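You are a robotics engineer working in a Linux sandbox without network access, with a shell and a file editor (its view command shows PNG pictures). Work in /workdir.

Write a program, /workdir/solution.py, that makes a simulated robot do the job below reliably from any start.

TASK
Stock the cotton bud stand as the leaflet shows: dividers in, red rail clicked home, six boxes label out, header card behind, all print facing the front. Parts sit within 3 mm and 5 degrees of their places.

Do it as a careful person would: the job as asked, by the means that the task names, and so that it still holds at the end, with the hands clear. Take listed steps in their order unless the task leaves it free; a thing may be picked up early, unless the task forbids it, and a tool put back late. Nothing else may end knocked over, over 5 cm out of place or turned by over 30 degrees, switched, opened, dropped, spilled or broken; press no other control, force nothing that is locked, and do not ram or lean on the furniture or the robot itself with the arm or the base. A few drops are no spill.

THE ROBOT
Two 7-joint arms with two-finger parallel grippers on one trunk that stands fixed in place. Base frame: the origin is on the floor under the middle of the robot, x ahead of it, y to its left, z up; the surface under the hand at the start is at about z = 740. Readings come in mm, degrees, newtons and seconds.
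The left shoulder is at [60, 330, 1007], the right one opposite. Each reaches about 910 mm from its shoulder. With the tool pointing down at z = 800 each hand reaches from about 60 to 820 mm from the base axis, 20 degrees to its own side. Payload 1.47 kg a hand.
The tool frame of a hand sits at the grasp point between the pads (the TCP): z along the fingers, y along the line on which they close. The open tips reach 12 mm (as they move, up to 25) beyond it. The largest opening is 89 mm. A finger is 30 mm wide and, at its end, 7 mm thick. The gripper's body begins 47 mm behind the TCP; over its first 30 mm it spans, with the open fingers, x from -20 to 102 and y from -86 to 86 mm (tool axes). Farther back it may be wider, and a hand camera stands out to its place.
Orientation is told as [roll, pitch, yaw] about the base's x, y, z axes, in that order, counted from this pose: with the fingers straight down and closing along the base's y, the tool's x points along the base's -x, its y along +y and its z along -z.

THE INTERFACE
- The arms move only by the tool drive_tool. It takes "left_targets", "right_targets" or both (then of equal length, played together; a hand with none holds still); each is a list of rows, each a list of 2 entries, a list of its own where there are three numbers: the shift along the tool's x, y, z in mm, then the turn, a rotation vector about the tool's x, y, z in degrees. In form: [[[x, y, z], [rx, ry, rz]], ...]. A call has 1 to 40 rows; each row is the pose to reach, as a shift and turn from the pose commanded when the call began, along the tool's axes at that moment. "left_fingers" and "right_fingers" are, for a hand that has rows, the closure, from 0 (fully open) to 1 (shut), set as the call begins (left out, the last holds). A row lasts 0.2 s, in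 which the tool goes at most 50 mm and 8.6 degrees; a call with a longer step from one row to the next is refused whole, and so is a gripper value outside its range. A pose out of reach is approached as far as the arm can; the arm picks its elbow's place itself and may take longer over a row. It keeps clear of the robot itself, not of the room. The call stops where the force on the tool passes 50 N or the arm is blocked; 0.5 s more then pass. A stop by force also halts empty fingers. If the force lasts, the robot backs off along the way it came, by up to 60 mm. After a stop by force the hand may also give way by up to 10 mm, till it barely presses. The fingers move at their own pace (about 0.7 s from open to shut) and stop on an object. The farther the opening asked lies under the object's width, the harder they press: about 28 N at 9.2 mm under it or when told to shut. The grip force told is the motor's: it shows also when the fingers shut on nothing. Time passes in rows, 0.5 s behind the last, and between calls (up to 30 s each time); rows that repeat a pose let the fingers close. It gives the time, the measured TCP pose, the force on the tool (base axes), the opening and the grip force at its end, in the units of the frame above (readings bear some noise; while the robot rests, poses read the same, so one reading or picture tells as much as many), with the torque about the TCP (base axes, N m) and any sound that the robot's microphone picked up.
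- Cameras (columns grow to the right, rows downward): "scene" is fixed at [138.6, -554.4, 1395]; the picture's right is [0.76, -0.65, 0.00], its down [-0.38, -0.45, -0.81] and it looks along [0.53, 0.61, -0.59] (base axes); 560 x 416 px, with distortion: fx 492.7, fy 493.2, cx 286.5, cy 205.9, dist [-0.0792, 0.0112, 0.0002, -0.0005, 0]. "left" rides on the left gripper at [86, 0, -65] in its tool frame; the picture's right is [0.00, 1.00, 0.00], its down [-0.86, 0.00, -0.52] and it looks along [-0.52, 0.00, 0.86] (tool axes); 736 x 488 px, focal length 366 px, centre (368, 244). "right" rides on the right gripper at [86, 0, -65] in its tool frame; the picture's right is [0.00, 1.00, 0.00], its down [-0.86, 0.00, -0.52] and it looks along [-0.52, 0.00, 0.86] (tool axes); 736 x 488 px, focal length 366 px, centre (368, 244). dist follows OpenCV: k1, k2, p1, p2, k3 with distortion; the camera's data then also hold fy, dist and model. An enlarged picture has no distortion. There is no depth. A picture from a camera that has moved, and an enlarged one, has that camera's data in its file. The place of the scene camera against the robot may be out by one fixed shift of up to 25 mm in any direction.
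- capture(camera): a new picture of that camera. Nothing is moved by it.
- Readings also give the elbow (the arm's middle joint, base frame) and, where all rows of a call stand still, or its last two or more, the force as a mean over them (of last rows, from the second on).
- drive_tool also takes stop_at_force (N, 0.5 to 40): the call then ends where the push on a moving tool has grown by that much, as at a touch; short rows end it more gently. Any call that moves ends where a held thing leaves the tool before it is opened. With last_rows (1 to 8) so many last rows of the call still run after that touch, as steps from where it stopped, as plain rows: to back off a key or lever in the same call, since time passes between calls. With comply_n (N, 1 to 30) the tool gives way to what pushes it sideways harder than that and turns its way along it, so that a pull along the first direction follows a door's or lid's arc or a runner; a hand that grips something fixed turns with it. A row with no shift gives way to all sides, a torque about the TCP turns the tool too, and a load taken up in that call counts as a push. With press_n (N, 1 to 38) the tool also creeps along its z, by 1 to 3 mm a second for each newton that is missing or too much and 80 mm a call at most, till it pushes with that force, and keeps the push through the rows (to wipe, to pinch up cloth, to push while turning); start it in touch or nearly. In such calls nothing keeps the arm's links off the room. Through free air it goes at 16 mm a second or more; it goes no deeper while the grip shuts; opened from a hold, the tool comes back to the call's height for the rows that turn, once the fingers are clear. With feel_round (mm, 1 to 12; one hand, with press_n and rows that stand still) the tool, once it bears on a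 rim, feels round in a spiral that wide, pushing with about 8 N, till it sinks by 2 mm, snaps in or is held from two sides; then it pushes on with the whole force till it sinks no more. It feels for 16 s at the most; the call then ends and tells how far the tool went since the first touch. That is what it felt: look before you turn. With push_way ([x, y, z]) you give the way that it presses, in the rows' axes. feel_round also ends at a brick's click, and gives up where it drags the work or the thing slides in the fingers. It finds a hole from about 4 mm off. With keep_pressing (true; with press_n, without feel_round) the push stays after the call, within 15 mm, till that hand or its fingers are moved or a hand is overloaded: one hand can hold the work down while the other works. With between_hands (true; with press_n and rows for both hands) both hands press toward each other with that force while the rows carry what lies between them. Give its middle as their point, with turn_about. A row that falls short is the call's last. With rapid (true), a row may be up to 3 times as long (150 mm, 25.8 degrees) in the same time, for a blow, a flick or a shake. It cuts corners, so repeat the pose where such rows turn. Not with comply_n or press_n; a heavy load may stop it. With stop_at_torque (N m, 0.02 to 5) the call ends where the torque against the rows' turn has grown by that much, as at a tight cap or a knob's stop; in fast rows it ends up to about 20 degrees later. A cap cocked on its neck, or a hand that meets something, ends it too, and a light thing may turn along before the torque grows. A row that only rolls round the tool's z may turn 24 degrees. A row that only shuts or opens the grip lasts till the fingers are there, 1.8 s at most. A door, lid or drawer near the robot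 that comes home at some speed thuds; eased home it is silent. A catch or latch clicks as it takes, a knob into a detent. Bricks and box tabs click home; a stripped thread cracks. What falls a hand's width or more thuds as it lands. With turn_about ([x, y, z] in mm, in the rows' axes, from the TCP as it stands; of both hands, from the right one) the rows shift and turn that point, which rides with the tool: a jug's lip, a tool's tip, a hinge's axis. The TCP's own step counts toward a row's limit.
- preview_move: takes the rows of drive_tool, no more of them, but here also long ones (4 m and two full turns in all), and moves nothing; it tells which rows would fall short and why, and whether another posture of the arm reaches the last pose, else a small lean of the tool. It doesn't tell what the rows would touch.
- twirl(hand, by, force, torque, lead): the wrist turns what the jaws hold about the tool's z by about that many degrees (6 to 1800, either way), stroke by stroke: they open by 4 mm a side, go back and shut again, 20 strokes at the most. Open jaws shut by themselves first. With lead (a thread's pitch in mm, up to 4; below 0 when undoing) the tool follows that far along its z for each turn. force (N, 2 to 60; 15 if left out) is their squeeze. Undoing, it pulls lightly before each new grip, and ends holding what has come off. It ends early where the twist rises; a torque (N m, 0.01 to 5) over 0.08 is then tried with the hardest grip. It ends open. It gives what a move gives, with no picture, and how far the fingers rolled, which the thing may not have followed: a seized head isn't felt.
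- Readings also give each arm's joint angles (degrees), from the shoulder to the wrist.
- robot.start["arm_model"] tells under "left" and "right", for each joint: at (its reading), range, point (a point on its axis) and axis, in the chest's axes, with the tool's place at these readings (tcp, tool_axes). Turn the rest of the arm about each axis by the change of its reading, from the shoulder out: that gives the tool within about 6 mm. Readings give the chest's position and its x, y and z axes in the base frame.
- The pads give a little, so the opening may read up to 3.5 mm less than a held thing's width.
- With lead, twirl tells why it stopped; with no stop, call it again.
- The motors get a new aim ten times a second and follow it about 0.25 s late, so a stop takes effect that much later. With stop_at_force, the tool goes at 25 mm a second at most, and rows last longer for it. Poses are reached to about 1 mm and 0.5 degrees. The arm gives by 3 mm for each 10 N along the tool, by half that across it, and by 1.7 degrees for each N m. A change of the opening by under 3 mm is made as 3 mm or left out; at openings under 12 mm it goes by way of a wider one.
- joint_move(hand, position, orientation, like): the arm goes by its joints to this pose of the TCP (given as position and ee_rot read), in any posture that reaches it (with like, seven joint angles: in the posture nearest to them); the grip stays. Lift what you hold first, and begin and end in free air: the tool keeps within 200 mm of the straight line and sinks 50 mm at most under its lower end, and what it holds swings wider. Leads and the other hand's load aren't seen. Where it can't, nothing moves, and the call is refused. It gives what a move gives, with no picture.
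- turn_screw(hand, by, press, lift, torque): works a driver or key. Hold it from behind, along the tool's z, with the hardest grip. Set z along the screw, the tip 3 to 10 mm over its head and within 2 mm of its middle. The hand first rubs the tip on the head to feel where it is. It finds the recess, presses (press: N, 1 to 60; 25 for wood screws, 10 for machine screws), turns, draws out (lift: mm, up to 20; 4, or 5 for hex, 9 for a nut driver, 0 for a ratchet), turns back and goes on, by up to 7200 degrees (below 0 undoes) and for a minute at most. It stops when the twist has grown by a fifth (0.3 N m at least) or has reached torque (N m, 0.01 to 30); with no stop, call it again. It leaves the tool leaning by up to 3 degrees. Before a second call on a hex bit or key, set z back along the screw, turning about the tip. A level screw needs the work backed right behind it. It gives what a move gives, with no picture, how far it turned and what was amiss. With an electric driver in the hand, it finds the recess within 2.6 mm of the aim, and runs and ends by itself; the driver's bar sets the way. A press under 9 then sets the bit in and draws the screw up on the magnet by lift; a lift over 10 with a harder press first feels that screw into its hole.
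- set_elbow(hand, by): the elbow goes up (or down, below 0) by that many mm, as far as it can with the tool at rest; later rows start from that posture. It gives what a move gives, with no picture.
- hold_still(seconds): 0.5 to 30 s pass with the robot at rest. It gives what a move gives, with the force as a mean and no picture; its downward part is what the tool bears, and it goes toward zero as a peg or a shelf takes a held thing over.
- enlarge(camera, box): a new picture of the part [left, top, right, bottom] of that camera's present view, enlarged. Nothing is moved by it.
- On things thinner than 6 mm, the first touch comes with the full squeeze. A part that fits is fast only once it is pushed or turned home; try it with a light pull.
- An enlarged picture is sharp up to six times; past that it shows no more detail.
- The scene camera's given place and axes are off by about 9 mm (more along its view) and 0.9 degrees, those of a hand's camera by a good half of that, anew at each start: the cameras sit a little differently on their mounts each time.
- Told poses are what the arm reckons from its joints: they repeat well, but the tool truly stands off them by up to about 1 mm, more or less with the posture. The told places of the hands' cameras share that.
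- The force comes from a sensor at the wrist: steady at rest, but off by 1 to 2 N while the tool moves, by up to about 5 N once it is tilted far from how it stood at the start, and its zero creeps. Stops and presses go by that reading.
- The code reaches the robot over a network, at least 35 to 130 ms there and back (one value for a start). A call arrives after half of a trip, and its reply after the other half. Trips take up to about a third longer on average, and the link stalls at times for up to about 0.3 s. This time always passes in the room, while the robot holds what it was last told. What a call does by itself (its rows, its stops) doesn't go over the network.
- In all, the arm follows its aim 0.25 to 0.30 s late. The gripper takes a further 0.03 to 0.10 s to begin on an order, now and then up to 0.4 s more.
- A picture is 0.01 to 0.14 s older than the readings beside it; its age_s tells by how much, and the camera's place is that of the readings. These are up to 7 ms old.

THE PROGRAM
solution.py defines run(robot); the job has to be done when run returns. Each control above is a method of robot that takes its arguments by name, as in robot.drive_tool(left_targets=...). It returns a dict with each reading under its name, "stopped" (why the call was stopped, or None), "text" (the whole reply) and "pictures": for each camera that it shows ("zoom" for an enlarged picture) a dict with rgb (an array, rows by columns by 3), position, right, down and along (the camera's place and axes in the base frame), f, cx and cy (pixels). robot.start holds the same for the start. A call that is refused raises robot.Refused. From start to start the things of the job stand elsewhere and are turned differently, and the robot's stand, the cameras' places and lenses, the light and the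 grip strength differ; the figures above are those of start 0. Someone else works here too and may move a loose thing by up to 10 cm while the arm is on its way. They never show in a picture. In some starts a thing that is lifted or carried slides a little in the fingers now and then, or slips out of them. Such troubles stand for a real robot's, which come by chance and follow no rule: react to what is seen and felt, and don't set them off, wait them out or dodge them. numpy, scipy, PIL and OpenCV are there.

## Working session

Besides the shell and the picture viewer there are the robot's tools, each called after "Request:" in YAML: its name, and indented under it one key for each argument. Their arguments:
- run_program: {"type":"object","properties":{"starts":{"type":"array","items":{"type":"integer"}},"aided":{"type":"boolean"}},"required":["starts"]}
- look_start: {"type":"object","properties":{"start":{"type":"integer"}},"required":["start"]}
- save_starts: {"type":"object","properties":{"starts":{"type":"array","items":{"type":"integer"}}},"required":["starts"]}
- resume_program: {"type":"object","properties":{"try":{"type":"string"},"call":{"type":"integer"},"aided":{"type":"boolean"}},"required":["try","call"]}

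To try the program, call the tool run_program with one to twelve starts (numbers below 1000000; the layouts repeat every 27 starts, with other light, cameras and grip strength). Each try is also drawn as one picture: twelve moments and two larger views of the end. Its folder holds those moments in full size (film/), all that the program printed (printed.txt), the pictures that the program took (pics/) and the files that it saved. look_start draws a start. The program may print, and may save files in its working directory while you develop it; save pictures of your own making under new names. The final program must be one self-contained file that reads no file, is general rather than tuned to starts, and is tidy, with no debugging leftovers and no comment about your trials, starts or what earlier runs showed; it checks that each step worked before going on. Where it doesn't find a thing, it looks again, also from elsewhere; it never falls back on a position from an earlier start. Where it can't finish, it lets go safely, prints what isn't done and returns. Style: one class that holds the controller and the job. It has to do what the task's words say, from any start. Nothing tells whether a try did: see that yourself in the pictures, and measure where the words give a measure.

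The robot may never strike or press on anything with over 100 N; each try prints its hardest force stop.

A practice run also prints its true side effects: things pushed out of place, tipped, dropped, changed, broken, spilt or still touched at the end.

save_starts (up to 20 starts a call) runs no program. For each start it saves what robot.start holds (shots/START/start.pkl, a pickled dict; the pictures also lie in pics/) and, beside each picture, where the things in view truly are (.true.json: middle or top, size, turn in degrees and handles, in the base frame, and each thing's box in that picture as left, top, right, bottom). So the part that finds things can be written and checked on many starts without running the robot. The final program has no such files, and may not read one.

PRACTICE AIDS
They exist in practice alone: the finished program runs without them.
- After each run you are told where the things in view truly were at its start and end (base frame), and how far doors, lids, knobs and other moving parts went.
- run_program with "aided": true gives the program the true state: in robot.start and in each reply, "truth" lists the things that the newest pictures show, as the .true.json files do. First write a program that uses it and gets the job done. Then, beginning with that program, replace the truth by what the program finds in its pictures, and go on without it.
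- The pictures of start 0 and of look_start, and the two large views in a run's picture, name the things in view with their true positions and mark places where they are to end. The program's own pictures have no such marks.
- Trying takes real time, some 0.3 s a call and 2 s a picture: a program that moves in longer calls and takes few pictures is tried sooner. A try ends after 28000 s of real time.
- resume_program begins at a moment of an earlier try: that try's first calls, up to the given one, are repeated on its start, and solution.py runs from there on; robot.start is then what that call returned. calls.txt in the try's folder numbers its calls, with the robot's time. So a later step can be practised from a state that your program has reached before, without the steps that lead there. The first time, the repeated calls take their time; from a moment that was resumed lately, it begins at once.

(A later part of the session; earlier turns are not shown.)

```bash
cd /workdir && cat src/d_finding.py
```

```text
    # ---- Finding things ----

    @staticmethod
    def thing(kind, pose=np.eye(4), name=None, rest=None):
        """A thing that stands on the table, or in a rest."""
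        lean = 2.0 if kind in ('divider', 'card', 'rail') else 0.15
        return Record(name=name or kind, kind=kind, model=SHAPES[kind], pose=pose, rest=rest, lost=False,
                      astray=False, before=None, sought=0, count=0, score=0.0, pivot=np.zeros(3),
                      slack=np.array([10, 10, 0.5, lean, 0.15, 5]))

    def group(self, thing):
        """A thing, and with it the rest that it is or stands in, and what else stands in that."""
        rest = thing.rest or thing.name
        return [thing] + [other for other in self.things.values()
                          if other is not thing and rest in (other.name, other.rest)]

    def warm(self, view, points, within):
        """Which points lie, in the view, within so many mm of something wooden, red or yellow."""
        if 'warm' not in view.maps:
            red, _, blue = cv2.split(cv2.blur(view.image, (3, 3)))
            cool = (red - blue < 0.11 * (red + blue + 0.2)).astype(np.uint8)
            view.maps['warm'] = cv2.distanceTransform(cool, cv2.DIST_L2, 3)
        pixels, depth = self.project(view, points)
        framed = self.framed(view, pixels)
        u, v = (pixels * framed[:, None]).astype(int).T
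        return framed & (view.maps['warm'][v, u] < within * view.f / depth)

    def search(self, group, views, area, yaws, mark=None, tries=12):
        """Finds copies of a group of things that stands at the origin, in an area of the table.

        A mark (height, mm) narrows the search to where warm colour shows that near the group's axis.
        """
        hits, plane, known = [], shift(z=TABLE), self.screens(group)
        group = [moved(thing, plane) for thing in group]
        for x, y in product(*(np.arange(low, high, 100) for low, high in area)):
            places = block(np.arange(x, x + 100, 4.0), np.arange(y, y + 100, 4.0), [TABLE + 40])
            aside = [(np.abs(self.project(v, places.mean(0))[0] / v.centre - 1).max(), i) for i, v in enumerate(views)]
            seeing = [views[i] for off, i in sorted(aside)[:2] if off < 1.1]
            places = places[distance(places - 32 * Z, known) > 0]
            if mark and seeing:
                places[:, 2] = TABLE + mark[0]
                places = places[np.any([self.warm(view, places, mark[1]) for view in seeing], axis=0)]
            if seeing and len(places):
                hits += self.scan(group, seeing, plane, places[:, :2], yaws, 4)
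        for view in views:
            view.maps.clear()
        found = [[moved(thing, move) for thing in group] for _, move in sorted(hits, key=lambda hit: -hit[0])[:tries]]
        for copies in found:
            self.fit(copies, views, (6, 4, 3, 2, 2))
        return sorted(found, key=lambda copies: -sum(thing.score for thing in copies))

    def refine(self, group, views, span=9, twist=4, plane=None):
        """Copies of things that stand together, moved by up to span mm if the views show them better so."""
        step = max(1.5, span / 25)
        hits = self.scan(group, views, levelled(group[0].pose) if plane is None else plane, grid(span, step),
                         np.linspace(-twist, twist, 9 if twist < 10 else 25), step, self.screens(group))
        results = []
        for move, bonus in [(np.eye(4), 0.04)] + [(move, 0) for _, move in hits[:2]]:
            copies = [moved(thing, move, slack=np.minimum(thing.slack, (1, 3, 3, 3, 3, 2))) for thing in group]
            self.fit(copies, views, (7, 5, 3, 2, 2))
            results.append((sum(copy.count * (copy.score + bonus - 0.5) for copy in copies), copies))
        return self.seat(max(results, key=lambda result: result[0])[1], views)

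    def lengthwise(self, group, views):
        """A rail's long edges fit anywhere along it; moves it and its rest to where their ends fit too."""
        places, copies = np.outer(np.arange(-130, 131, 2), (1, 0)), []
        for thing in group:
            solids = np.vstack([self.screens(group), solids_of(other for other in group if other is not thing)])
            copies.append(moved(thing, self.scan([thing], views, thing.pose, places, [0], 2, solids)[0][1]))
        self.fit(copies, views, (3, 2, 2))
        return copies if sum(new.score - old.score for new, old in zip(copies, group)) > 0.03 else group

    def seat(self, group, views):
        """Fits once more the parts of a group that stand in a rest, now with their feet in its slots."""
        group = self.lengthwise(group, views) if 'rail' in group[0].kind and len(views) > 1 else group
        rests = {thing.name: thing for thing in group}
        parts = [thing for thing in group if thing.rest in rests]
        for part in parts:
            rest = rests[part.rest].pose
            own = inv(rest) @ part.pose
            slot = np.sign(own[1, 3]) * REST_SLOT * (part.rest == 'card rest')
            twist = np.degrees(np.arctan(own[1, 0] / own[0, 0]))
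            top = carry(part.pose, part.model.corners.max(0) * Z)
            part.pose = upright(rest @ turn(Z, -twist, (own[0, 3], slot, 0)) @ shift(y=slot - own[1, 3]) @ own)
            _, aside, high = carry(inv(part.pose), top)
            part.pose = part.pose @ turn(X, -np.degrees(np.arctan2(aside, high)))
            part.slack = part.slack * (1, 0, 1, 1, 1, 0) + (0, 0.2, 0, 0, 0, 0.1)
        if parts:
            self.fit(group, views, (3, 2, 2))
            for part in parts:
                part.slack = part.slack * (1, 0, 1, 1, 1, 0) + (0, 10, 0, 0, 0, 5)
        return group

    def calibrate(self, hand, views):
        """Corrects where a camera sits on its hand, from views of the stand; tells if that worked."""
        stand = self.thing('stand', levelled(self.things['stand'].pose))
        stand.slack[2] = 0.3
        hints = [self.scan([stand], [view], stand.pose, grid(28, 2), np.arange(-4, 4.1), 2)[0][1]
                 for view in views]
        correction = self.fit([stand], views, (10, 8, 6, 5, 4, 3, 2, 2), hints=hints)[0].common
        if stand.score < 0.8:
            return False
        self.things['stand'] = stand
        self.mount[hand] = self.mount[hand] @ correction
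        return True

    def overview(self):
        """Views of the whole table from both hands, from other places after each setback."""
        views = []
        for hand, (ahead, aside, back) in product(HANDS, ((650, 190, (150, -60)), (640, 450, (80, 50)))):
            target = np.array([ahead, aside * SIDE[hand], TABLE])
            eye = target + (-back[0] - 70 * (self.setbacks % 3), (60 * (self.setbacks % 2) - back[1]) * SIDE[hand], 500)
            views.append(self.look(hand, target, eye))
        return views

    def find_stand(self, views):
        """Finds the stand, in each camera's views apart, as the cameras do not agree yet."""
        found = []
        for own in ([view for view in views if view.hand == hand] for hand in HANDS):
            for stand, in self.search([self.thing('stand')], own, ((500, 860), (-200, 300)),
                                      np.arange(-125, -54, 2.5), tries=3):
                self.fit([stand], own, (7, 5, 3, 2, 2), [(5, 1)] * len(own))
                found += [stand] * bool(stand.score > 0.8)
        if not found:
            raise RuntimeError('the stand is not to be seen')
        self.things['stand'] = max(found, key=lambda stand: (stand.score - 0.7) * stand.count)

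    def calibrate_hands(self):
        middle = carry(self.things['stand'].pose, (0, 0, 40))
        for hand in HANDS:
            places = (-110, (-110, 60, 260)), (-35, (-40, -20, 290)), (35, (-160, 120, 230)), (110, (-80, 20, 270))
            if hand not in self.calibrated:
                views = [self.look(hand, middle, middle + np.multiply(eye, (1, SIDE[hand], 1)), spin)
                         for spin, eye in places]
                if not self.calibrate(hand, views):
                    raise RuntimeError(f'the {hand} camera does not show the stand well')
                self.calibrated.append(hand)
                self.watch(hand)

    def watch(self, hand):
        """Puts a hand beside the stand, out of the other one's way, with the stand in its view."""
        middle = carry(self.things['stand'].pose, (0, 0, 50))
        back, aside, up = ((230, 330, 310), (290, 290, 270), (170, 350, 350))[self.setbacks // 2 % 3]
        self.aim(hand, middle, middle + (-back, aside * SIDE[hand], up), 180)
        if self.opening(hand) < 80 and not self.holds(hand):
            self.fingers(hand, FULL_OPENING)

    def find_parts(self, views):
        """Finds the leaflet, the rests and the parts."""
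        def best(group, area, yaws, mark=None, tries=12, least=0.7):
            found = self.search(group, views, area, yaws, mark, tries)
            if not found or found[0][-1].score < least:
                raise RuntimeError(f'the {group[-1].name} is not to be seen')
            self.things.update({thing.name: thing for thing in self.seat(found[0], views)})

        area, (x, y) = ((360, 960), (-560, 740)), self.things['stand'].pose[:2, 3]
        best([self.thing('leaflet')], ((x + 150, x + 350), (y - 130, y + 170)), np.arange(-110, -69, 4), None, 4, 0.45)
        boxes = []
        for box, in self.search([self.thing('box', shift(-20))], views, area, np.arange(0, 360, 12), (76, 4), 30):
            if box.score > 0.65 and distance(centre(box), solids_of(boxes + [self.things['stand']])) > 15:
                boxes.append(moved(box, name=f'box {len(boxes) + 1}'))
        if len(boxes) < 6:
            raise RuntimeError('not all boxes are to be seen')
        self.things.update({box.name: box for box in boxes[:6]})
        for kind, name, pose, yaws, mark, least in (
                ('rail', 'rail', shift(z=5), np.arange(-180, 0, 2), (20, 8), 0.7),
                ('card', 'card', shift(0, REST_SLOT, 6), np.arange(0, 360, 4), (30, 35), 0.7),
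                ('divider', 'right divider', shift(z=6), np.arange(0, 360, 5), (30, 15), 0.4)):
            group = [self.thing(kind + ' rest'), self.thing(kind, pose, name, kind + ' rest')]
            best(group, area, yaws, mark, least=least)
            self.things[name].pose = self.right_way_round(self.things[name], views, 1.0)
        slot = self.things['card rest'].pose @ shift(0, -REST_SLOT, 6)
        self.orient('left', self.thing('divider', slot, 'left divider', 'card rest'), views)
        self.orient('right', self.things['right divider'], views)

    def either_way(self, divider, views):
        """Copies of a divider, fitted as it is and turned end for end; the one that shows better comes first."""
        copies = [self.refine([moved(divider, pose=divider.pose @ turn(Z, yaw))], views, 3, 1)[0] for yaw in (0, 180)]
        return sorted(copies, key=lambda copy: -copy.score)

    def orient(self, hand, divider, views):
        """Notes which end of a divider is the high one; where the views leave a doubt, it looks at its face."""
        inward = divider.pose[:3, 1] * np.sign(divider.pose[1, 1]) * -SIDE[hand]
        for aside in (0, 180, 260):
            if aside:
                self.watch(OTHER[hand])
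                views = views + [self.look(hand, centre(divider), centre(divider) + aside * inward + 330 * Z, 180)]
            better, worse = self.either_way(divider, views)
            if better.score > max(0.7, worse.score + 0.15):
                self.things[divider.name] = better
                return
        raise RuntimeError(f'the {divider.name} is not to be seen')

    def take_stock(self):
        self.things = {}
        views = self.overview()
        self.find_stand(views)
        self.calibrate_hands()
        for view in views:
            view.camera = view.tool @ self.mount[view.hand]
        self.find_parts(views)
        left, right = self.things['card rest'].pose[1, 3] + 140, self.things['divider rest'].pose[1, 3] - 75
        self.fences = [block((280, 1200), (left, 1200), (TABLE, TABLE + 140)),
                       block((280, 1200), (-1200, right), (TABLE, TABLE + 110))]
        self.surveyed = True
        self.note(*self.things.values())
```

```bash
cd /workdir && cat src/f_hands.py src/h_job.py
```

```text
    # ---- Taking and putting ----

    def grab(self, plan):
        """Goes to a part, makes sure of where it and its neighbours are, and closes the fingers on it."""
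        hand, part, grasp = plan.hand, plan.part, plan.grasp
        self.note('plan', part.name, hand, plan.cost, grasp.depth, grasp.width, to_step(grasp.tool))
        (self.go_home if part.astray else self.watch)(OTHER[hand])
        self.prepare(hand, plan.take.opening)
        self.travel(hand, plan.take.tools[0], plan.take.posture)
        self.settle()
        views = [self.picture(hand)]
        copies = self.refine(self.group(part), views)
        self.note('close look', *copies)
        if copies[0].score < (0.42 if part.rest else 0.55):
            part.lost = True
            raise RuntimeError(f'the {part.name} is not where it was')
        self.believe(copies, part)
        for other in self.things.values():
            if other.kind == 'box' and other is not part and self.setbacks < 3:
                copy = moved(other)
                self.fit([copy], views, (4, 2, 2))
                if copy.count > 90 and copy.score < 0.3:
                    other.lost = True
                    raise RuntimeError(f'the {other.name} is not where it was')
        around = self.obstacles(hand, part.name)
        take = self.plan_take(hand, part, grasp, self.approaches(part, plan.anyhow), around, room=1.0)
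        if take is None:
            self.failed.append((hand, plan.take.tools[1]))
            raise RuntimeError(f'the way to the {part.name} is not free')
        self.move(hand, take.tools[0], pace=8, opening=take.opening)
        self.pinch(hand, part, grasp, take)
        return take

    def believe(self, copies, part):
        """Takes over what a look at a part has shown; of the parts beside it, only a clear change."""
        for copy in copies:
            thing = self.things[copy.name]
            beside = thing.rest and thing is not part
            if copy.score > 0.55 and (not beside or np.linalg.norm(centre(copy) - centre(thing)) > 5):
                thing.pose = copy.pose

    def pinch(self, hand, part, grasp, take):
        """Goes in from before a part and closes the fingers on it; comes back out where that fails."""
        before, tool = take.tools[:2]
        if grasp.depth < 6:
            longer = fingertip(grasp.width) - fingertip(take.opening)
            there = (self.drive(hand, tool @ shift(z=-8), pace=4, touch=4)
                     and not self.drive(hand, tool @ shift(z=longer + 4), pace=0.6, touch=3))
            there = there and carry(inv(tool), self.tool(hand)[:3, 3])[2] > longer - 2
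            self.drive(hand, self.aimed[hand] @ shift(z=-longer - 0.5), pace=2)
        else:
            there = self.drive(hand, tool, pace=4, touch=4)
        if there and self.close_on(hand, part, grasp, take.way.lean):
            return
        self.failed.append((hand, tool))
        self.fingers(hand, take.opening)
        self.drive(hand, before, pace=6, touch=8)
        raise RuntimeError(f'the fingers did not close on the {part.name}')

    def close_on(self, hand, part, grasp, lean=0):
        """Closes the fingers, gently on a box; tells whether they hold the part.

        A box that is met askew may stay so or come straight; the width held tells which.
        """
        skews = np.radians(np.linspace(0, abs(lean), 6))
        widths = grasp.width * (np.cos(skews) + 1 / np.cos(skews)) / 2 + grasp.depth * np.tan(skews)
        for opening in grasp.width - np.array([4, 4, 7.5]) if part.kind == 'box' else (0, 0):
            self.fingers(hand, opening)
            if self.state[hand + '_grip_force'] > 11:
                break
        width = self.state[hand + '_grip_width']
        wedge = part.kind == 'divider' and grasp.width > 4
        if not max(2, grasp.width - 3 - 8 * wedge) < width < widths[-1] + 3 + 3 * wedge:
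            return False
        skew = turn(X, np.sign(lean) * np.degrees(np.interp(width, widths, skews)), 60 * Z)
        self.held = Record(hand=hand, part=part, askew=bool(lean),
                           grasp=Record(**dict(vars(grasp), tool=skew @ grasp.tool)))
        return True

    def lift(self, plan):
        """Takes a part and lifts it straight up, well clear of where it stood if there is room for that."""
        hand, lifted = plan.hand, self.grab(plan).tools[2]
        plan.part.before, plan.part.rest = moved(plan.part), None
        self.move(hand, lifted, pace=5, touch=15 if plan.part.astray else None)
        higher = between(lifted, shift(z=28) @ lifted, 7, 5)
        if (self.stretch(hand, higher).max() < WRIST_REACH
                and clearance(self.traveller(hand).bulk, higher, self.obstacles(hand)) > 3):
            self.drive(hand, higher[-1], pace=10)

    def let_go(self, held, opening):
        if self.held is held:
            self.held = None
        self.fingers(held.hand, opening)
        self.aimed[held.hand] = self.tool(held.hand)
        self.drive(held.hand, self.aimed[held.hand] @ withdrawn(held.part.kind, held.grasp, 12), pace=5)

    def way_for_held(self, ways):
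        """How the part, as it is held now, can go along one of these ways; or None."""
        held = self.held
        return self.way_for(held.hand, held.part.kind, held.grasp, ways, self.obstacles(held.hand, arm=False), 1)

    def set_down(self, put=None):
        """Sets the held part down on the table, as planned if it is still held so."""
        hand, part = self.held.hand, self.held.part
        put = (put and self.way_for_held([put.way])) or self.way_for_held(self.spots(part))
        if put is None:
            raise RuntimeError(f'there is no room to set the {part.name} down')
        self.travel(hand, put.tools[0], put.posture)
        self.drive(hand, shift(z=-6) @ put.tools[1], pace=2, touch=4)
        self.lay(part, put.way.poses[-1])
        self.let_go(self.held, put.opening)

    def card_in_rest(self):
        own = carry(inv(self.things['card rest'].pose), centre(self.things['card']))
        return abs(own[0]) < 65 and abs(own[1] - REST_SLOT) < 10 and own[2] > 90

    def slide_card(self):
        """Uncovers the divider beside the card: the card goes along its slot and up onto the slot's end."""
        card = self.things['card']

        def poses():
            rest = self.things['card rest'].pose
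            slot = rest @ shift(y=carry(inv(rest), card.pose[:3, 3])[1]) @ turn(Z, 180 * (rest[0, 0] < 0))
            start = inv(slot) @ upright(card.pose)
            own = turn(Z, 180 * (start[0, 0] < 0))
            tilted = turn(Y, -np.degrees(np.arctan2(24, 93))) @ shift(100) @ own
            return [slot @ step for step in (shift(z=8) @ start, shift(start[0, 3] - 96, 0, 14) @ tilted,
                                             shift(10, 0, 14) @ tilted, shift(10, 0, 6.8) @ tilted)]

        plan = self.plan('left', card, [Record(poses=poses(), cost=0)], routed=False)
        if plan is None:
            raise RuntimeError('the card is out of reach')
        self.grab(plan)
        *steps, last = poses()
        rise = 0
        for pose, pace in zip(steps, (3, 3, 5)):
            while not self.drive('left', shift(z=rise) @ pose @ plan.grasp.tool, pace, touch=4) and rise < 12:
                self.drive('left', shift(z=4) @ self.aimed['left'], pace=2)
                rise += 4
        self.drive('left', last @ plan.grasp.tool, pace=1.5, touch=3)
        self.let_go(self.held, 18)
        card.pose, card.slack = last, card.slack + (0, 0, 1.5, 0, 2, 0)
        self.settle()
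        views = [self.picture('left'), self.picture('right', carry(last, card.model.corners))]
        seen, = self.refine([card], views[1:], 24, 8, last @ turn(X, 90))
        self.note('slid', seen, to_step(inv(last) @ seen.pose))
        if seen.score > 0.55 and gap(seen.pose, last)[0] > 5:
            card.pose = seen.pose
        self.believe(self.refine(self.group(card), views[:1], 4, 2), card)

    def sight_stand(self, hand, focus=()):
        """Finds the stand as this hand reckons; gives its view, and the other hand's made to agree."""
        self.settle()
        stand = self.things['stand']
        focus = np.vstack([carry(stand.pose, stand.model.corners), *focus])
        views = [self.picture(hand), self.picture(OTHER[hand], focus)]
        for span in (14, 110):
            whole, = self.refine([stand], views, span, span / 4)
            agreed = self.fit([whole], views, (5, 3, 2, 2), [FIXED, LOOSE])
            self.note('stand', span, whole, to_step(inv(views[1].camera) @ agreed[1].camera))
            if whole.score > 0.56:
                bare = moved(whole, model=Record(**dict(vars(SHAPES['stand']), solids=stand.model.solids)))
                agreed = self.fit([bare], agreed, (2, 2), [FIXED, (0.1, 0.02)])
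                stand.pose = bare.pose if gap(bare.pose, whole.pose)[0] < 1.5 else whole.pose
                return agreed
        stand.lost = True
        raise RuntimeError('the stand is not where it was')

    def regard(self, views):
        """Finds how the held part sits in the fingers; the first view is the holding hand's.

        How the tall card leans hardly shows in the views; that is left as the pads set it.
        """
        tool, part, grasp = self.tool(self.held.hand), self.held.part, self.held.grasp
        closing = np.abs(grasp.tool[:3, 1])
        loose = moved(part, pivot=grasp.tool[:3, 3], slack=np.r_[5 - 4.7 * closing, 0.2 + 3.8 * closing])
        loose.slack[3] *= 0.05 if part.kind == 'card' else 1
        for span, twist in ((24, 16), (50, 60)):
            held, = self.refine([loose], views, span, twist, tool @ turn(X, 90))
            self.fit([held], views, (3, 2, 2), [FIXED, (0.3, 0.05)])
            self.note('measured', self.things['stand'], held, to_step(inv(part.pose) @ held.pose))
            if held.score > 0.55:
                part.pose = self.right_way_round(held, views)
                self.held.grasp = Record(**dict(vars(grasp), tool=inv(part.pose) @ tool))
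                return
        raise RuntimeError(f'the {part.name} is not to be seen in the hand')

    def measure(self):
        """Finds anew where the stand is and how the held part sits in the fingers."""
        part = self.held.part
        self.regard(self.sight_stand(self.held.hand, [carry(part.pose, part.model.corners)]))

    def way_in(self, slot):
        put = self.way_for_held(self.ways_into(slot))
        if put is None:
            raise RuntimeError(f'the {self.held.part.name} cannot be brought to its place as it is held')
        return put

    def feel(self, hand, tools, across=None):
        """Follows poses till something stops the way down; a stop to the side moves the way over.

        A plate that bears on the rim of its slot is rubbed across it once, so that it drops in.
        """
        bias = self.aimed[hand] @ inv(tools[0])
        for before, tool in zip(tools, tools[1:]):
            sideways = abs((tool - before)[2, 3]) < 0.5
            if self.drive(hand, bias @ tool, pace=0.6 if sideways else 1.5, touch=4):
                continue
            if sideways:
                bias = shift(*(self.aimed[hand] - bias @ tool)[:2, 3]) @ bias
                continue
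            if across is None or (self.tool(hand) - tools[-1])[2, 3] < 10:
                return
            self.note('rub', self.tool(hand)[2, 3] - tools[-1][2, 3])
            self.play(hand, [shift(*across * np.sin(angle) - 1.4 * Z) @ self.aimed[hand]
                             for angle in np.linspace(0, 2 * np.pi, 25)])
            if not self.drive(hand, bias @ tool, pace=1.5, touch=4):
                return

    def insert(self, slot):
        """Brings the held part over its place and feels it in, a little aside if it does not go."""
        hand, part = self.held.hand, self.held.part
        put = self.way_in(slot)
        for _ in range(3):
            self.travel(hand, put.tools[0], put.posture)
            if self.setbacks or self.at_home(OTHER[hand]):
                self.watch(OTHER[hand])
            self.measure()
            put = self.way_in(slot)
            if max(gap(self.tool(hand), put.tools[0])) < 15:
                break
        for tool in put.tools[:put.way.mouth + 1]:
            self.move(hand, tool, pace=4, touch=5)
        for attempt, aside in enumerate((0, 0, 1, -1, 2, -2)):
            if attempt or slot.kind != 'box':
                self.measure()
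                put = self.way_in(slot)
            offset = shift(*put.way.poses[-1][:3, 1] * aside * 0.6)
            mouth, *inside = [offset @ tool for tool in put.tools[put.way.mouth:-1]]
            self.move(hand, mouth, pace=4, touch=8)
            if slot.kind != 'box':
                self.trim(hand, mouth, carry(inv(self.held.grasp.tool), slot.lead))
            across = put.way.poses[-1][:3, 1] * RUB[slot.kind] if slot.kind in RUB else None
            self.feel(hand, [mouth] + inside + [shift(z=-4) @ inside[-1]], across)
            left = self.tool(hand)[2, 3] - inside[-1][2, 3]
            self.note('stopped', left, to_step(inv(self.things['stand'].pose @ slot.place) @ part.pose))
            if left < (3.5 if slot.kind == 'box' else 6):
                break
            self.move(hand, shift(z=mouth[2, 3] - self.tool(hand)[2, 3]) @ self.aimed[hand], pace=4)
        else:
            raise RuntimeError(f'the {part.name} does not go in')
        if slot.kind == 'rail':
            self.click_home(hand)
        self.lay(part, self.things['stand'].pose @ slot.place)
        slot.part = part
        self.let_go(self.held, put.opening)
        if not self.admit(slot, self.sight_stand(hand, [carry(part.pose, part.model.corners)])):
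            raise RuntimeError(f'the {part.name} does not sit in its place')

    def click_home(self, hand):
        """Presses the held rail down ever harder, till a light pull no longer lifts it."""
        for force in (18, 28, 40):
            self.drive(hand, shift(z=-25) @ self.aimed[hand], pace=1, touch=force)
            if not self.drive(hand, shift(z=4) @ self.aimed[hand], pace=0.5, touch=3):
                return
        raise RuntimeError('the rail does not click home')

    def card_stretch(self, stand):
        """How far the left arm has to reach, at best, to put the card into a stand that stands so."""
        tools = np.array([grasp.tool for grasp in grasps('card') if grasp.depth > 25 and grasp.tool[2, 3] > 165
                          and grasp.tool[2, 2] < -0.7 and abs(grasp.tool[0, 3]) < 70])
        poses = self.ways_into(self.slots[-1], stand)[0].poses
        return np.max([self.stretch('left', pose @ tools) for pose in poses], axis=0).min()

    def draw_stand(self):
        """Pulls the left end of a stand nearer, behind its rail, till the card's slot is within reach."""
        stand = self.things['stand']
        first = stand.pose
        for _ in range(3):
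            if self.card_stretch(stand.pose) < WRIST_REACH - 11:
                return
            around = joined([(thing.model, thing.pose) for thing in self.things.values() if thing is not stand])
            poses = [stand.pose]
            while (self.card_stretch(poses[-1]) > WRIST_REACH - 16 and gap(poses[-1], first)[0] < 38
                   and clearance(SHAPES['stand'], poses[-1:], around) > 6):
                poses.append(poses[-1] @ turn(Z, 0.5, 208 * X))
            if len(poses) < 3:
                return
            self.watch('right')
            self.prepare('left', 0)
            around = self.obstacles('left')
            for spin in (180, 0):
                hook = shift(-135, GROOVE_Y + 19, LOW_FLOOR + 29) @ turn(Z, spin) @ frame(*TOOL_DOWN, 0 * X)
                above = shift(z=30) @ stand.pose @ hook
                posture = self.posture_for('left', [above, stand.pose @ hook, poses[-1] @ hook], around)
                if posture is not None:
                    break
            else:
                raise RuntimeError('the stand is out of reach')
            self.travel('left', above, posture)
            self.sight_stand('left')
            if gap(stand.pose, poses[0])[0] > 4:
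                continue
            self.move('left', poses[0] @ hook, pace=4, touch=4)
            self.play('left', [pose @ shift(y=-3) @ hook for pose in poses], touch=25)
            self.note('pulled', len(poses), self.force('left'))
            stand.pose = poses[-1]
            self.drive('left', shift(*3 * stand.pose[:3, 1]) @ self.tool('left'), pace=3)
            self.move('left', shift(z=40) @ self.aimed['left'], pace=8)
            self.sight_stand('left')

    # ---- The job ----

    def sits(self, slot, views):
        """The pose in the stand of a slot's part if the views show it in its place, print to the front; or None."""
        part, place, foot = slot.part, self.things['stand'].pose @ slot.place, 12 * Z
        slack = (2, 2, 2, 1, 1, 1) if part.kind == 'box' else (2, 0.3, 2, 1, 1, 0.2)
        seen, = self.refine([moved(part, pose=place, pivot=foot, slack=np.array(slack))], views, 1.5, 2,
                            place @ shift(*foot) @ turn(Y, 90))
        self.note('check', seen, to_step(inv(place) @ seen.pose), self.printed(seen, views))
        mm, degrees = gap(place @ shift(z=38), self.right_way_round(seen, views) @ shift(z=38))
        return slot.place @ inv(place) @ seen.pose if seen.score > 0.55 and mm < 3.4 and degrees < 4 else None

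    def admit(self, slot, views):
        """Makes a slot's part one with the stand if the views show it in its place; tells whether they do."""
        slot.sits = self.sits(slot, views)
        slot.part.lost = slot.sits is None
        if slot.part.lost:
            self.things[slot.part.name] = slot.part
        else:
            self.things.pop(slot.part.name, None)
        self.restock()
        return not slot.part.lost

    def restock(self):
        parts = [(slot.part.model, slot.sits) for slot in self.slots if slot.sits is not None]
        self.things['stand'].model = stocked(parts)

    def fetch(self, slot):
        """Picks up a part for a slot, or does what has to come first; a part that went astray goes first."""
        parts = [thing for thing in self.things.values() if thing.kind == slot.kind]
        for some in [[part] for part in parts if part.astray] + [[part for part in parts if not part.astray]]:
            plan = self.choose(some, self.ways_into(slot))
            if plan:
                return self.lift(plan)
            some = sorted((part for part in some if part.astray or self.staged.count(part.name) < 3),
                          key=lambda part: centre(part)[0])
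            for part in some:
                if part.rest == 'card rest' and part.kind == 'divider' and self.card_in_rest():
                    return self.slide_card()
                ways = self.spots(part) if part.kind == 'box' else [Record(poses=[shift(z=120) @ part.pose], cost=0)]
                plan = self.choose([part], ways, 25, anyhow=True)
                if plan:
                    self.staged += [part.name] * (not part.astray)
                    self.lift(plan)
                    return self.set_down(plan.put) if part.kind == 'box' else None
            for part in (part for part in some if not part.rest and part.kind != 'card' and self.stuck < 6):
                for hand in self.hands_for(part):
                    move = self.plan_drag(hand, part)
                    if move:
                        return self.drag(hand, part, move)
        raise RuntimeError(f'no {slot.kind} can be brought to its place')

    def fill(self, slot):
        """Gets a part into a slot, changing the hold on it till one serves."""
        if slot is self.slots[3] and not self.held and self.setbacks < 3:
            self.draw_stand()
        for _ in range(7):
            if not self.held:
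                self.fetch(slot)
            elif self.held.askew or self.held.part.kind != slot.kind:
                self.set_down()
            elif self.way_for_held(self.ways_into(slot)):
                return self.insert(slot)
            elif slot.kind == 'box':
                self.set_down()
            else:
                self.hand_over(slot)
        raise RuntimeError(f'no hold on a {slot.kind} serves')

    def inspect(self):
        """Looks the stocked stand over from both sides; a box or card that is not in its place counts as lost."""
        for hand in HANDS:
            self.watch(hand)
        views = self.sight_stand('left')
        for slot in self.slots[3:]:
            slot.sits = None
            self.restock()
            self.admit(slot, views)
        self.inspected = True

    def advance(self):
        """Does the next step of the job; tells whether the job is done."""
        if not self.surveyed:
            self.take_stock()
            return False
        for slot in self.slots:
            if slot.part and slot.sits is None:
                slot.part.lost = True
        for thing in list(self.things.values()):
            if thing.lost:
                self.find_again(thing)
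        for slot in self.slots:
            if slot.sits is None:
                self.inspected = False
                self.fill(slot)
                return False
        if not self.inspected:
            self.inspect()
            return False
        for hand in HANDS:
            self.go_home(hand)
        return True

    def give_up(self):
        """Sets down what is held, takes the hands clear, and tells what is not done."""
        if self.held:
            with suppress(RuntimeError, self.robot.Refused):
                self.set_down()
        if self.held:
            with suppress(RuntimeError, self.robot.Refused):
                self.drive(self.held.hand, shift(z=-500) @ self.aimed[self.held.hand], pace=5, touch=4)
        if self.held:
            with suppress(RuntimeError, self.robot.Refused):
                self.let_go(self.held, min(self.held.grasp.width + 14, 88))
        for hand in HANDS:
            with suppress(RuntimeError, self.robot.Refused):
                self.go_home(hand)
        print('Not done:', ', '.join(slot.kind for slot in self.slots if slot.sits is None) or 'the last look')

    def work(self):
        """Does step after step, and tries again after a setback, but not without end."""
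        for _ in range(50):
            try:
                if self.setbacks:
                    self.back_off()
                if self.advance():
                    print('The stand is stocked.')
                    return
                self.setbacks, self.failed = 0, []
            except (RuntimeError, self.robot.Refused) as trouble:
                print(f'Setback: {trouble}.')
                self.setbacks += 1
                if self.setbacks > 7:
                    break
        self.give_up()

    def note(self, *things):
        pass


def run(robot):
    Stocker(robot).work()
```

```bash
cd /workdir && cat src/g_mending.py
```

```text
    # ---- Finding what was moved or fell ----

    def lay(self, part, pose):
        """Notes where a part was let go or found, away from its rest."""
        standing = part.kind == 'box' and pose[2, 2] > 0.998 and abs(pose[2, 3] - TABLE) < 3
        vars(part).update(vars(self.thing(part.kind, pose, part.name)), before=part.before or moved(part))
        if not standing:
            steep = np.abs(pose[2, :3])
            vars(part).update(astray=True, pivot=part.model.middle, slack=np.r_[4 - 3.5 * steep, 0.15 + 3.85 * steep])

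    def back_off(self):
        """Lets things come to rest, and raises a hand that is down among them."""
        self.settle(1.5)
        for hand in HANDS:
            mover, around = self.traveller(hand).bulk, self.obstacles(hand)
            if self.tool(hand)[2, 3] < TABLE + 300:
                for way in (60 * Z, -40 * self.tool(hand)[:3, 2]):
                    tools = between(self.aimed[hand], shift(*way) @ self.tool(hand), 10, 5)
                    if clearance(mover, tools, around) > min(clearance(mover, [self.tool(hand)], around) - 1.5, 3):
                        self.play(hand, tools, touch=8)
                        break

    def circle(self, target, round_):
        """Views of a place from all sides that the nearer free hand gets to."""
        hand = 'left' if target[1] > self.things['stand'].pose[1, 3] - 60 else 'right'
        hand = OTHER[hand] if self.holds(hand) else hand
        self.watch(OTHER[hand])
        self.prepare(hand, FULL_OPENING)
        views = []
        for bearing, out in ((-110, 200), (-50, 210), (10, 230), (65, 210), (125, 170), (0, 20)):
            eye = target + carry(turn(Z, -SIDE[hand] * (bearing + 25 * round_)), (-out, 0, 350 - out / 3))
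            with suppress(RuntimeError):
                views.append(self.look(hand, target, eye + 70 * (round_ % 2) * Z, 180))
        if len(views) < 3:
            raise RuntimeError(f'the {hand} camera has too few places to look from')
        return views

    def review(self, views, place):
        """Follows the things near a place that have moved a little; gives those that no longer show there."""
        missed = []
        for thing in self.things.values():
            if (thing.lost or thing.kind == 'leaflet' or self.held and self.held.part is thing
                    or distance(place, solids_of([thing])) > 200):
                continue
            copies = [moved(thing)]
            self.fit(copies, views)
            if copies[0].count > 200:
                if copies[0].score < 0.65:
                    copies = self.refine(self.group(thing), views, 20, 9)
                if copies[0].score > 0.6:
                    for copy in copies:
                        self.things[copy.name].pose = copy.pose
                else:
                    missed.append(thing)
        return missed

    def massive(self, group, slots=True):
        """The other things that a group cannot reach into; the leaflet is hollow, and a plate goes into slots."""
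        names, thin = [thing.name for thing in group] + ['leaflet'], slots and group[0].kind in RUB
        return [other for other in self.things.values()
                if not other.lost and other.name not in names and (other.kind in LIFT or not thin)]

    def fits_in(self, group):
        """Whether things, as found, stay out of the others."""
        solids = np.vstack([solids_of(self.massive(group, slots=False)), bulk(self.fences, 1e4).solids])
        return all(distance(centre(thing), solids) > 0 for thing in group) and all(
            clearance(thing.model, [inv(other.pose) @ thing.pose], other.model) > -4
            for thing, other in product(group, self.massive(group)))

    def find_slid(self, thing, views):
        """Looks for a thing, with its rest, standing nearby on the table; tells whether it is there."""
        base = levelled(thing.pose)
        x, y = base[:2, 3]
        if thing.kind == 'box':
            group, yaws = [self.thing('box', name=thing.name)], np.arange(0, 360, 10)
        else:
            group = [moved(each, inv(base)) for each in self.group(thing)]
            yaws = np.degrees(np.arctan2(base[1, 0], base[0, 0])) + np.arange(-30, 31, 3)
        for copies in self.search(group, views, ((x - 150, x + 150), (y - 150, y + 150)), yaws):
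            copies = [self.either_way(copy, views)[0] if copy.kind == 'divider' and copy.score < 0.68 else copy
                      for copy in copies]
            self.note('slid?', *copies)
            if (copies[0].count > 80 and all(copy.score > 0.68 for copy in copies if copy.count > 80)
                    and self.fits_in(copies) and self.right_way_round(copies[0], views)[2, 2] > 0):
                for copy in self.seat(copies, views):
                    vars(self.things[copy.name]).update(vars(copy), lost=False, sought=0)
                return True
        return False

    @staticmethod
    def segments(view):
        """The straight edges in a view, each as the pixels of its ends."""
        red, green, _ = cv2.split(view.image)
        detector = cv2.createLineSegmentDetector(cv2.LSD_REFINE_STD, 0.8, 0.8, 1.2)
        found = [detector.detect(np.clip(channel, 0, 255).astype(np.uint8))[0]
                 for channel in (190 * np.sqrt(view.image.mean(2)), 128 + 80 * (red - green))]
        ends = np.vstack([each for each in found if each is not None]).reshape(-1, 2, 2) + 0.125
        return ends[np.linalg.norm(ends[:, 1] - ends[:, 0], axis=1) > 16]

    @staticmethod
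    def crossings(views, segments):
        """The stretches of line over the table that a segment of one view and one of another would share."""
        eyes = [view.camera[:3, 3] for view in views]
        rays = [np.dstack([(ends - view.centre) / view.f, np.ones((len(ends), 2))]) @ view.camera[:3, :3].T
                for view, ends in zip(views, segments)]
        planes, found = [unit(np.cross(ray[:, 0], ray[:, 1])) for ray in rays], []
        for i, j in combinations(range(len(views)), 2):
            a, b = np.nonzero(np.abs(planes[i] @ planes[j].T) < 0.94)
            along, ends = unit(np.cross(planes[i][a], planes[j][b]))[:, None], []
            for own, other, ray, plane in ((i, j, rays[i][a], planes[j][b]), (j, i, rays[j][b], planes[i][a])):
                depth = (plane @ (eyes[other] - eyes[own]))[:, None] / ((ray * plane[:, None]).sum(2) + 1e-9)
                ends.append(eyes[own] + ray * depth[..., None])
            spans = np.sort(((ends - ends[0][:, :1]) * along).sum(3), axis=2)
            shared = np.column_stack([spans[..., 0].max(0), spans[..., 1].min(0)])
            lines = ends[0][:, :1] + shared[..., None] * along
            found.append(lines[(np.diff(shared)[:, 0] > np.maximum(14, 0.3 * np.ptp(spans, axis=(0, 2))))
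                               & (np.abs(lines - (600, 0, TABLE + 116)) < (420, 750, 115)).all((1, 2))])
        return np.vstack(found)

    def strokes(self, views):
        """The straight edges in space that three views or more agree on and no known thing explains."""
        segments = [self.segments(view) for view in views]
        lines = self.crossings(views, segments)
        nearest, agreement = np.zeros((2, len(lines), len(views)))
        for (k, ends), first in product(enumerate(segments), range(0, len(lines), 1000)):
            some, along = slice(first, first + 1000), ends[:, 1] - ends[:, 0]
            pixels = np.float32(self.project(views[k], lines[some])[0].transpose(1, 0, 2))
            u, v = (pixels @ np.float32(axis.T) - np.float32((ends[:, 0] * axis).sum(1))
                    for axis in (unit(along), unit(along[:, ::-1] * (-1, 1))))
            overlap = np.minimum(u.max(0), np.linalg.norm(along, axis=1)) - np.maximum(u.min(0), 0)
            match = np.clip(2 * overlap / (np.abs(u[0] - u[1]) + 1), 0, 1) / (1 + (v ** 2).sum(0) ** 2 / 9)
            nearest[some, k], agreement[some, k] = match.argmax(1), match.max(1)
        worth = (agreement.sum(1) - 2) * np.linalg.norm(lines[:, 1] - lines[:, 0], axis=1) ** 0.25
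        solids, used, chosen = self.screens([]), set(), []
        for i in np.argsort(-worth)[:(agreement.sum(1) > 2.6).sum()]:
            own = {(k, nearest[i, k]) for k in np.nonzero(agreement[i] > 0.45)[0]} - used
            if len(own) > 2:
                used |= own
                if np.median(distance(np.linspace(*lines[i], 7), solids)) > 2.2:
                    chosen.append(i)
        return lines[chosen]

    @staticmethod
    def angles(lines):
        """For each two lines at an angle: a frame where they pass, and their angle, gap and extents from there."""
        frames, measures = [], []
        for (p, p_end), (q, q_end) in product(lines, lines):
            a, b = unit(p_end - p), unit(q_end - q)
            if abs(a @ b) < 0.87:
                normal = unit(np.cross(a, b))
                s, t, apart = np.linalg.solve(np.column_stack([a, -b, normal]), q - p)
                frames.append(frame(a, np.cross(normal, a), normal, p + s * a + apart / 2 * normal))
                measures.append((np.degrees(np.arccos(a @ b)), apart, s, t, (p_end - p) @ a - s, (q_end - q) @ b - t))
        return np.reshape(frames, (-1, 4, 4)), np.reshape(measures, (-1, 6))

    def guesses(self, model, lines):
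        """The poses in which two edges of a shape cover two of these lines, those first that cover more."""
        frames, measures = self.angles(np.vstack([model.lines, model.lines[:, ::-1]]))
        poses = [frames[:0]]
        for seen, measure in zip(*self.angles(lines[:110])):
            spare = measures - measure
            poses.append(seen @ inv(frames[(np.abs(spare[:, :2]) < (4, 2.5)).all(1) & (spare[:, 2:] > -7).all(1)]))
        poses = np.concatenate(poses)
        poses = poses[(poses[:, 2, :3] @ model.corners.T).min(1) + poses[:, 2, 3] > TABLE - 4]
        if not len(poses):
            return poses
        rounded = np.c_[poses[:, :3] @ (*model.middle, 1) / 4, poses[:, :3, :2].reshape(-1, 6) * 12].round()
        poses = poses[np.unique(rounded, axis=0, return_index=True)[1]]
        seen, own = (np.vstack([np.linspace(a, b, int(np.linalg.norm(b - a) / step) + 2) for a, b in each])
                     for each, step in ((lines, 5), (model.lines, 12)))
        misses = KDTree(seen).query([carry(pose, own) for pose in poses], distance_upper_bound=4)[0]
        return poses[np.argsort(-np.clip(4.5 - misses, 0, 2).sum(1))]

    def leaning(self, thing, views):
        """Copies of a thing in the poses that the straight edges in the views suggest, the likeliest first."""
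        model, solids, rated = thing.model, self.screens([]), []
        core = model.middle + 0.85 * (model.rims[::3] - model.middle)
        massive = solids_of(self.massive([thing]))
        free = (pose for pose in self.guesses(model, self.strokes(views))
                if distance(carry(pose, core), massive).min() > -8)
        for pose in islice(free, 250):
            guess = moved(thing, pose=pose)
            hits = self.scan([guess], views, shift(*centre(guess)), np.zeros((1, 2)), [0], 0, solids)
            rated.append((hits[0][0], guess))
        return [guess for _, guess in sorted(rated, key=lambda each: -each[0])]

    def lying(self, thing, views):
        """Copies of a thing where it seems to lie nearby on one of its sides, the likeliest first."""
        area, found = centre(thing)[:2, None] + (-200, 200), []
        for axis, degrees in [(X, 90), (X, -90)] + [(Y, 90), (Y, -90), (X, 180)] * (thing.kind == 'box'):
            pose, guess = turn(axis, degrees) @ shift(*-thing.model.middle), moved(thing)
            self.lay(guess, shift(z=-TABLE) @ grounded(pose, thing.model))
            found += [copy for copy, in self.search([guess], views, area, np.arange(0, 360, 9), tries=4)]
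        return sorted(found, key=lambda copy: -copy.score)

    def find_fallen(self, thing, views):
        """Looks for a thing that may lean or lie anyhow; tells whether it is there."""
        for source in (self.leaning, self.lying):
            found = []
            for guess in source(thing, views):
                if len(found) < 12 and all(max(gap(guess.pose, other.pose)) > 6 for other in found):
                    guess = moved(guess, pivot=thing.model.middle, slack=FREE)
                    self.fit([guess], views, (6, 4, 3))
                    guess.pose = self.right_way_round(guess, views, 0.1)
                    self.fit([guess], views, (4, 3, 2, 2))
                    found.append(guess)
            for guess in sorted(found, key=lambda guess: -guess.score * guess.count / (guess.count + 100)):
                self.note('fallen?', guess)
                if guess.score > 0.64 and guess.count > 150 and self.fits_in([guess]):
                    self.lay(thing, guess.pose)
                    return True
        return False

    def locate(self, thing, views):
        """Finds a lost thing in the views: in its place after all, standing as before, or fallen."""
        for slot in self.slots:
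            if slot.part is thing and self.admit(slot, views):
                return True
        former = thing.before if thing.astray and thing.kind != 'box' else thing
        found = self.find_slid(former, views) or thing.kind in LIFT and self.find_fallen(thing, views)
        for slot in self.slots:
            if found and slot.part is thing:
                slot.part = None
        return found

    def sort_out(self, thing, views):
        """Finds a lost thing and what it may have knocked about; tells whether the thing itself is found."""
        doubtful = [other for other in self.review(views, centre(thing)) if other.kind != 'stand']
        for other in doubtful:
            other.lost = True
        found = self.locate(thing, views)
        for other in doubtful:
            other.lost = False
        for other in self.review(views, centre(thing)):
            other.lost = True
            self.locate(other, views)
            other.lost = False
        return found

    def find_again(self, thing):
        """Looks for a lost thing, each time from or at another place."""
        around = ((0, 0), (0, 0), (-170, 0), (-40, 190), (-40, -190))[thing.sought % 5]
        views = self.circle(np.r_[centre(thing)[:2] + around, TABLE + 40], thing.sought)
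        thing.sought += 1
        if not self.sort_out(thing, views):
            raise RuntimeError(f'the {thing.name} is not to be found')

    # ---- Drawing a part into the open ----

    def pulls(self, hand, part):
        """Free shifts of a part along the table, those first that end nearer to the arm and with more room."""
        beside = joined([(thing.model, thing.pose) for thing in self.things.values() if thing is not part]
                        + [(bulk(self.fences, 1e4), np.eye(4))])
        first, found = clearance(part.model, [part.pose], beside), []
        for bearing in range(0, 360, 20):
            for length in range(10, 150, 10):
                pull = carry(turn(Z, bearing), length * X)
                room = clearance(part.model, [shift(*pull) @ part.pose], beside, 40)
                if room < min(first - 3, 4):
                    break
                reach = np.linalg.norm((centre(part) + pull - self.arms[hand].points[0])[:2])
                if length in (50, 90, 140):
                    found.append((max(reach - 560, 0) / 40 - room / 15 + length / 200, pull))
        return [pull for _, pull in sorted(found, key=lambda each: each[0])]

    def plan_drag(self, hand, part):
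        """Poses in which shut fingertips come down on a part's top, draw it along and rise again; or None."""
        around, outward = self.obstacles(hand, part.name, arm=False), centre(part) - self.arms[hand].points[0]
        facing = turn(Z, np.degrees(np.arctan2(outward[1], outward[0])))
        tools = np.array([shift(z=15 * np.sin(np.radians(tilt))) @ facing @ turn(Z, yaw) @ turn(Y, -tilt)
                          @ frame(*TOOL_DOWN, 0 * X) @ turn(Z, spin) @ shift(z=-fingertip(0))
                          for tilt, yaw, spin in product(range(0, 61, 10), (0, 25, -25, 50, -50), (180, 0))])
        for pull in self.pulls(hand, part)[4 * self.stuck:][:6]:
            column = centre(part) + 12 * unit(pull) + np.outer(np.arange(100), Z)
            top = column[np.argmax(distance(column, solids_of([part])) > 0)]
            way = Record(poses=[shift(*top + step) for step in (30 * Z, 0 * Z, pull, pull + 30 * Z)], cost=0)
            costs = self.effort(hand, way, tools)
            moves = (Record(tools=[pose @ tools[i] for pose in way.poses], pull=pull)
                     for i in np.argsort(costs)[:np.isfinite(costs).sum()])
            free = (move for move in moves if clearance(gripper(0), through(move.tools, 15, 5), around) > 2)
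            move = self.reachable(hand, islice(free, 8), around)
            if move:
                return move
        return None

    def drag(self, hand, part, move):
        """Draws a part along the table, harder if it stuck before, and looks where it has come to lie."""
        first = centre(part)
        self.go_home(OTHER[hand])
        self.prepare(hand, 0)
        self.travel(hand, move.tools[0], move.posture)
        if not self.drive(hand, shift(z=-6) @ move.tools[1], pace=3, touch=3):
            start = self.aimed[hand]
            self.play(hand, between(start, shift(*move.pull) @ start, 5, 5), press_n=4 + 2 * self.stuck,
                      push_way=(-start[2, :3]).tolist())
            part.pose = shift(*(self.tool(hand) - start)[:2, 3]) @ part.pose
            self.aimed[hand] = self.tool(hand)
        part.lost = True
        self.drive(hand, shift(z=35) @ self.aimed[hand], pace=8)
        self.find_again(part)
        self.stuck = self.stuck + 1 if np.linalg.norm(centre(part) - first) < 10 else 0

    # ---- Changing the hold ----

    def meeting(self, grasp):
        """Where both hands can hold the held part, the other one with this grasp: each one's pose and posture."""
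        giver, part = self.held.hand, self.held.part
        grips = {giver: self.held.grasp, OTHER[giver]: grasp}
        left, right = (grips[hand].tool for hand in HANDS)
        facing = Rotation.align_vectors([(0, -1, -0.8), (0, 1, -0.8), Y], [
            unit(left[:3, 2]), unit(right[:3, 2]), (left - right)[:3, 3] / 200 + 1e-3])[0].as_matrix()
        around = self.obstacles(giver, arm=False)
        for pitch, yaw, ahead in product((-30, 0, -60, 30, -85), (0, 25, -25), (480, 400, 560)):
            pose = (shift(ahead, 0, TABLE + 340) @ turn(Z, yaw) @ turn(Y, pitch) @ frame(*facing.T, 0 * X)
                    @ shift(*-(left + right)[:3, 3] / 2))
            tools = {hand: [pose @ grips[hand].tool @ shift(z=-back) for back in (0, 90)] for hand in HANDS}
            if clearance(part.model, [pose], around, 30) < 30:
                continue
            first = self.posture_for(giver, tools[giver], around)
            if first is None:
                continue
            beside = joined([(around, np.eye(4)), (self.limb(giver, first, grips[giver].width), np.eye(4))])
            second = self.posture_for(OTHER[giver], tools[OTHER[giver]][::-1], beside)
            if second is not None:
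                return (tools[giver][0], first), (tools[OTHER[giver]][1], second)
        return None

    def handovers(self, slot):
        """Grasps for the free hand beside the holding one; last come those that only leave the part's top free."""
        held, taker, ways = self.held, OTHER[self.held.hand], self.ways_into(slot)
        giver = joined([(gripper(held.grasp.width + 14), held.grasp.tool)])
        around = self.obstacles(taker, held.part.name, arm=False)
        options = [grasp for grasp in grasps(slot.kind, True)
                   if grasp.width == held.part.model.thickness and grasp.depth > 12]
        tools = np.array([grasp.tool for grasp in options])
        interim = tools[:, 2, 2] > 0.2
        costs = np.where(interim, 50, self.effort(taker, ways[0], tools)) + [grasp.cost for grasp in options]
        for i in np.argsort(costs)[:np.isfinite(costs).sum()]:
            entry = between(tools[i] @ shift(z=-90), tools[i], 15, 5)
            mover = gripper(options[i].width + 20)
            if (clearance(mover, entry, giver, 18) >= 18 and clearance(mover, entry[-1:], held.part.model) >= 8
                    and (interim[i] or self.way_for(taker, slot.kind, options[i], ways, around, 3))):
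                yield options[i]

    def hand_over(self, slot):
        """Passes the held plate to the other hand."""
        giver, part, taker = self.held.hand, self.held.part, OTHER[self.held.hand]
        for grasp in islice(self.handovers(slot), 3 * max(self.setbacks - 1, 0), 60):
            meeting = self.meeting(grasp)
            if meeting:
                break
        else:
            raise RuntimeError(f'the {part.name} cannot be handed over')
        self.note('hand over', to_step(self.held.grasp.tool), to_step(grasp.tool))
        self.go_home(taker)
        self.fingers(taker, grasp.width + 20)
        self.travel(giver, *meeting[0])
        self.travel(taker, *meeting[1])
        self.settle()
        self.regard([self.picture(giver), self.picture(taker)])
        held, tool = self.held, part.pose @ grasp.tool
        if gap(self.tool(taker), tool @ shift(z=-90))[1] > 30:
            raise RuntimeError(f'the {part.name} is held another way round')
        take = Record(tools=[tool @ shift(z=-90), tool], opening=grasp.width + 20, way=Record(lean=0))
        self.move(taker, take.tools[0], pace=6, touch=6)
        self.pinch(taker, part, grasp, take)
        self.let_go(held, held.grasp.width + 14)
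        self.go_home(giver)
```

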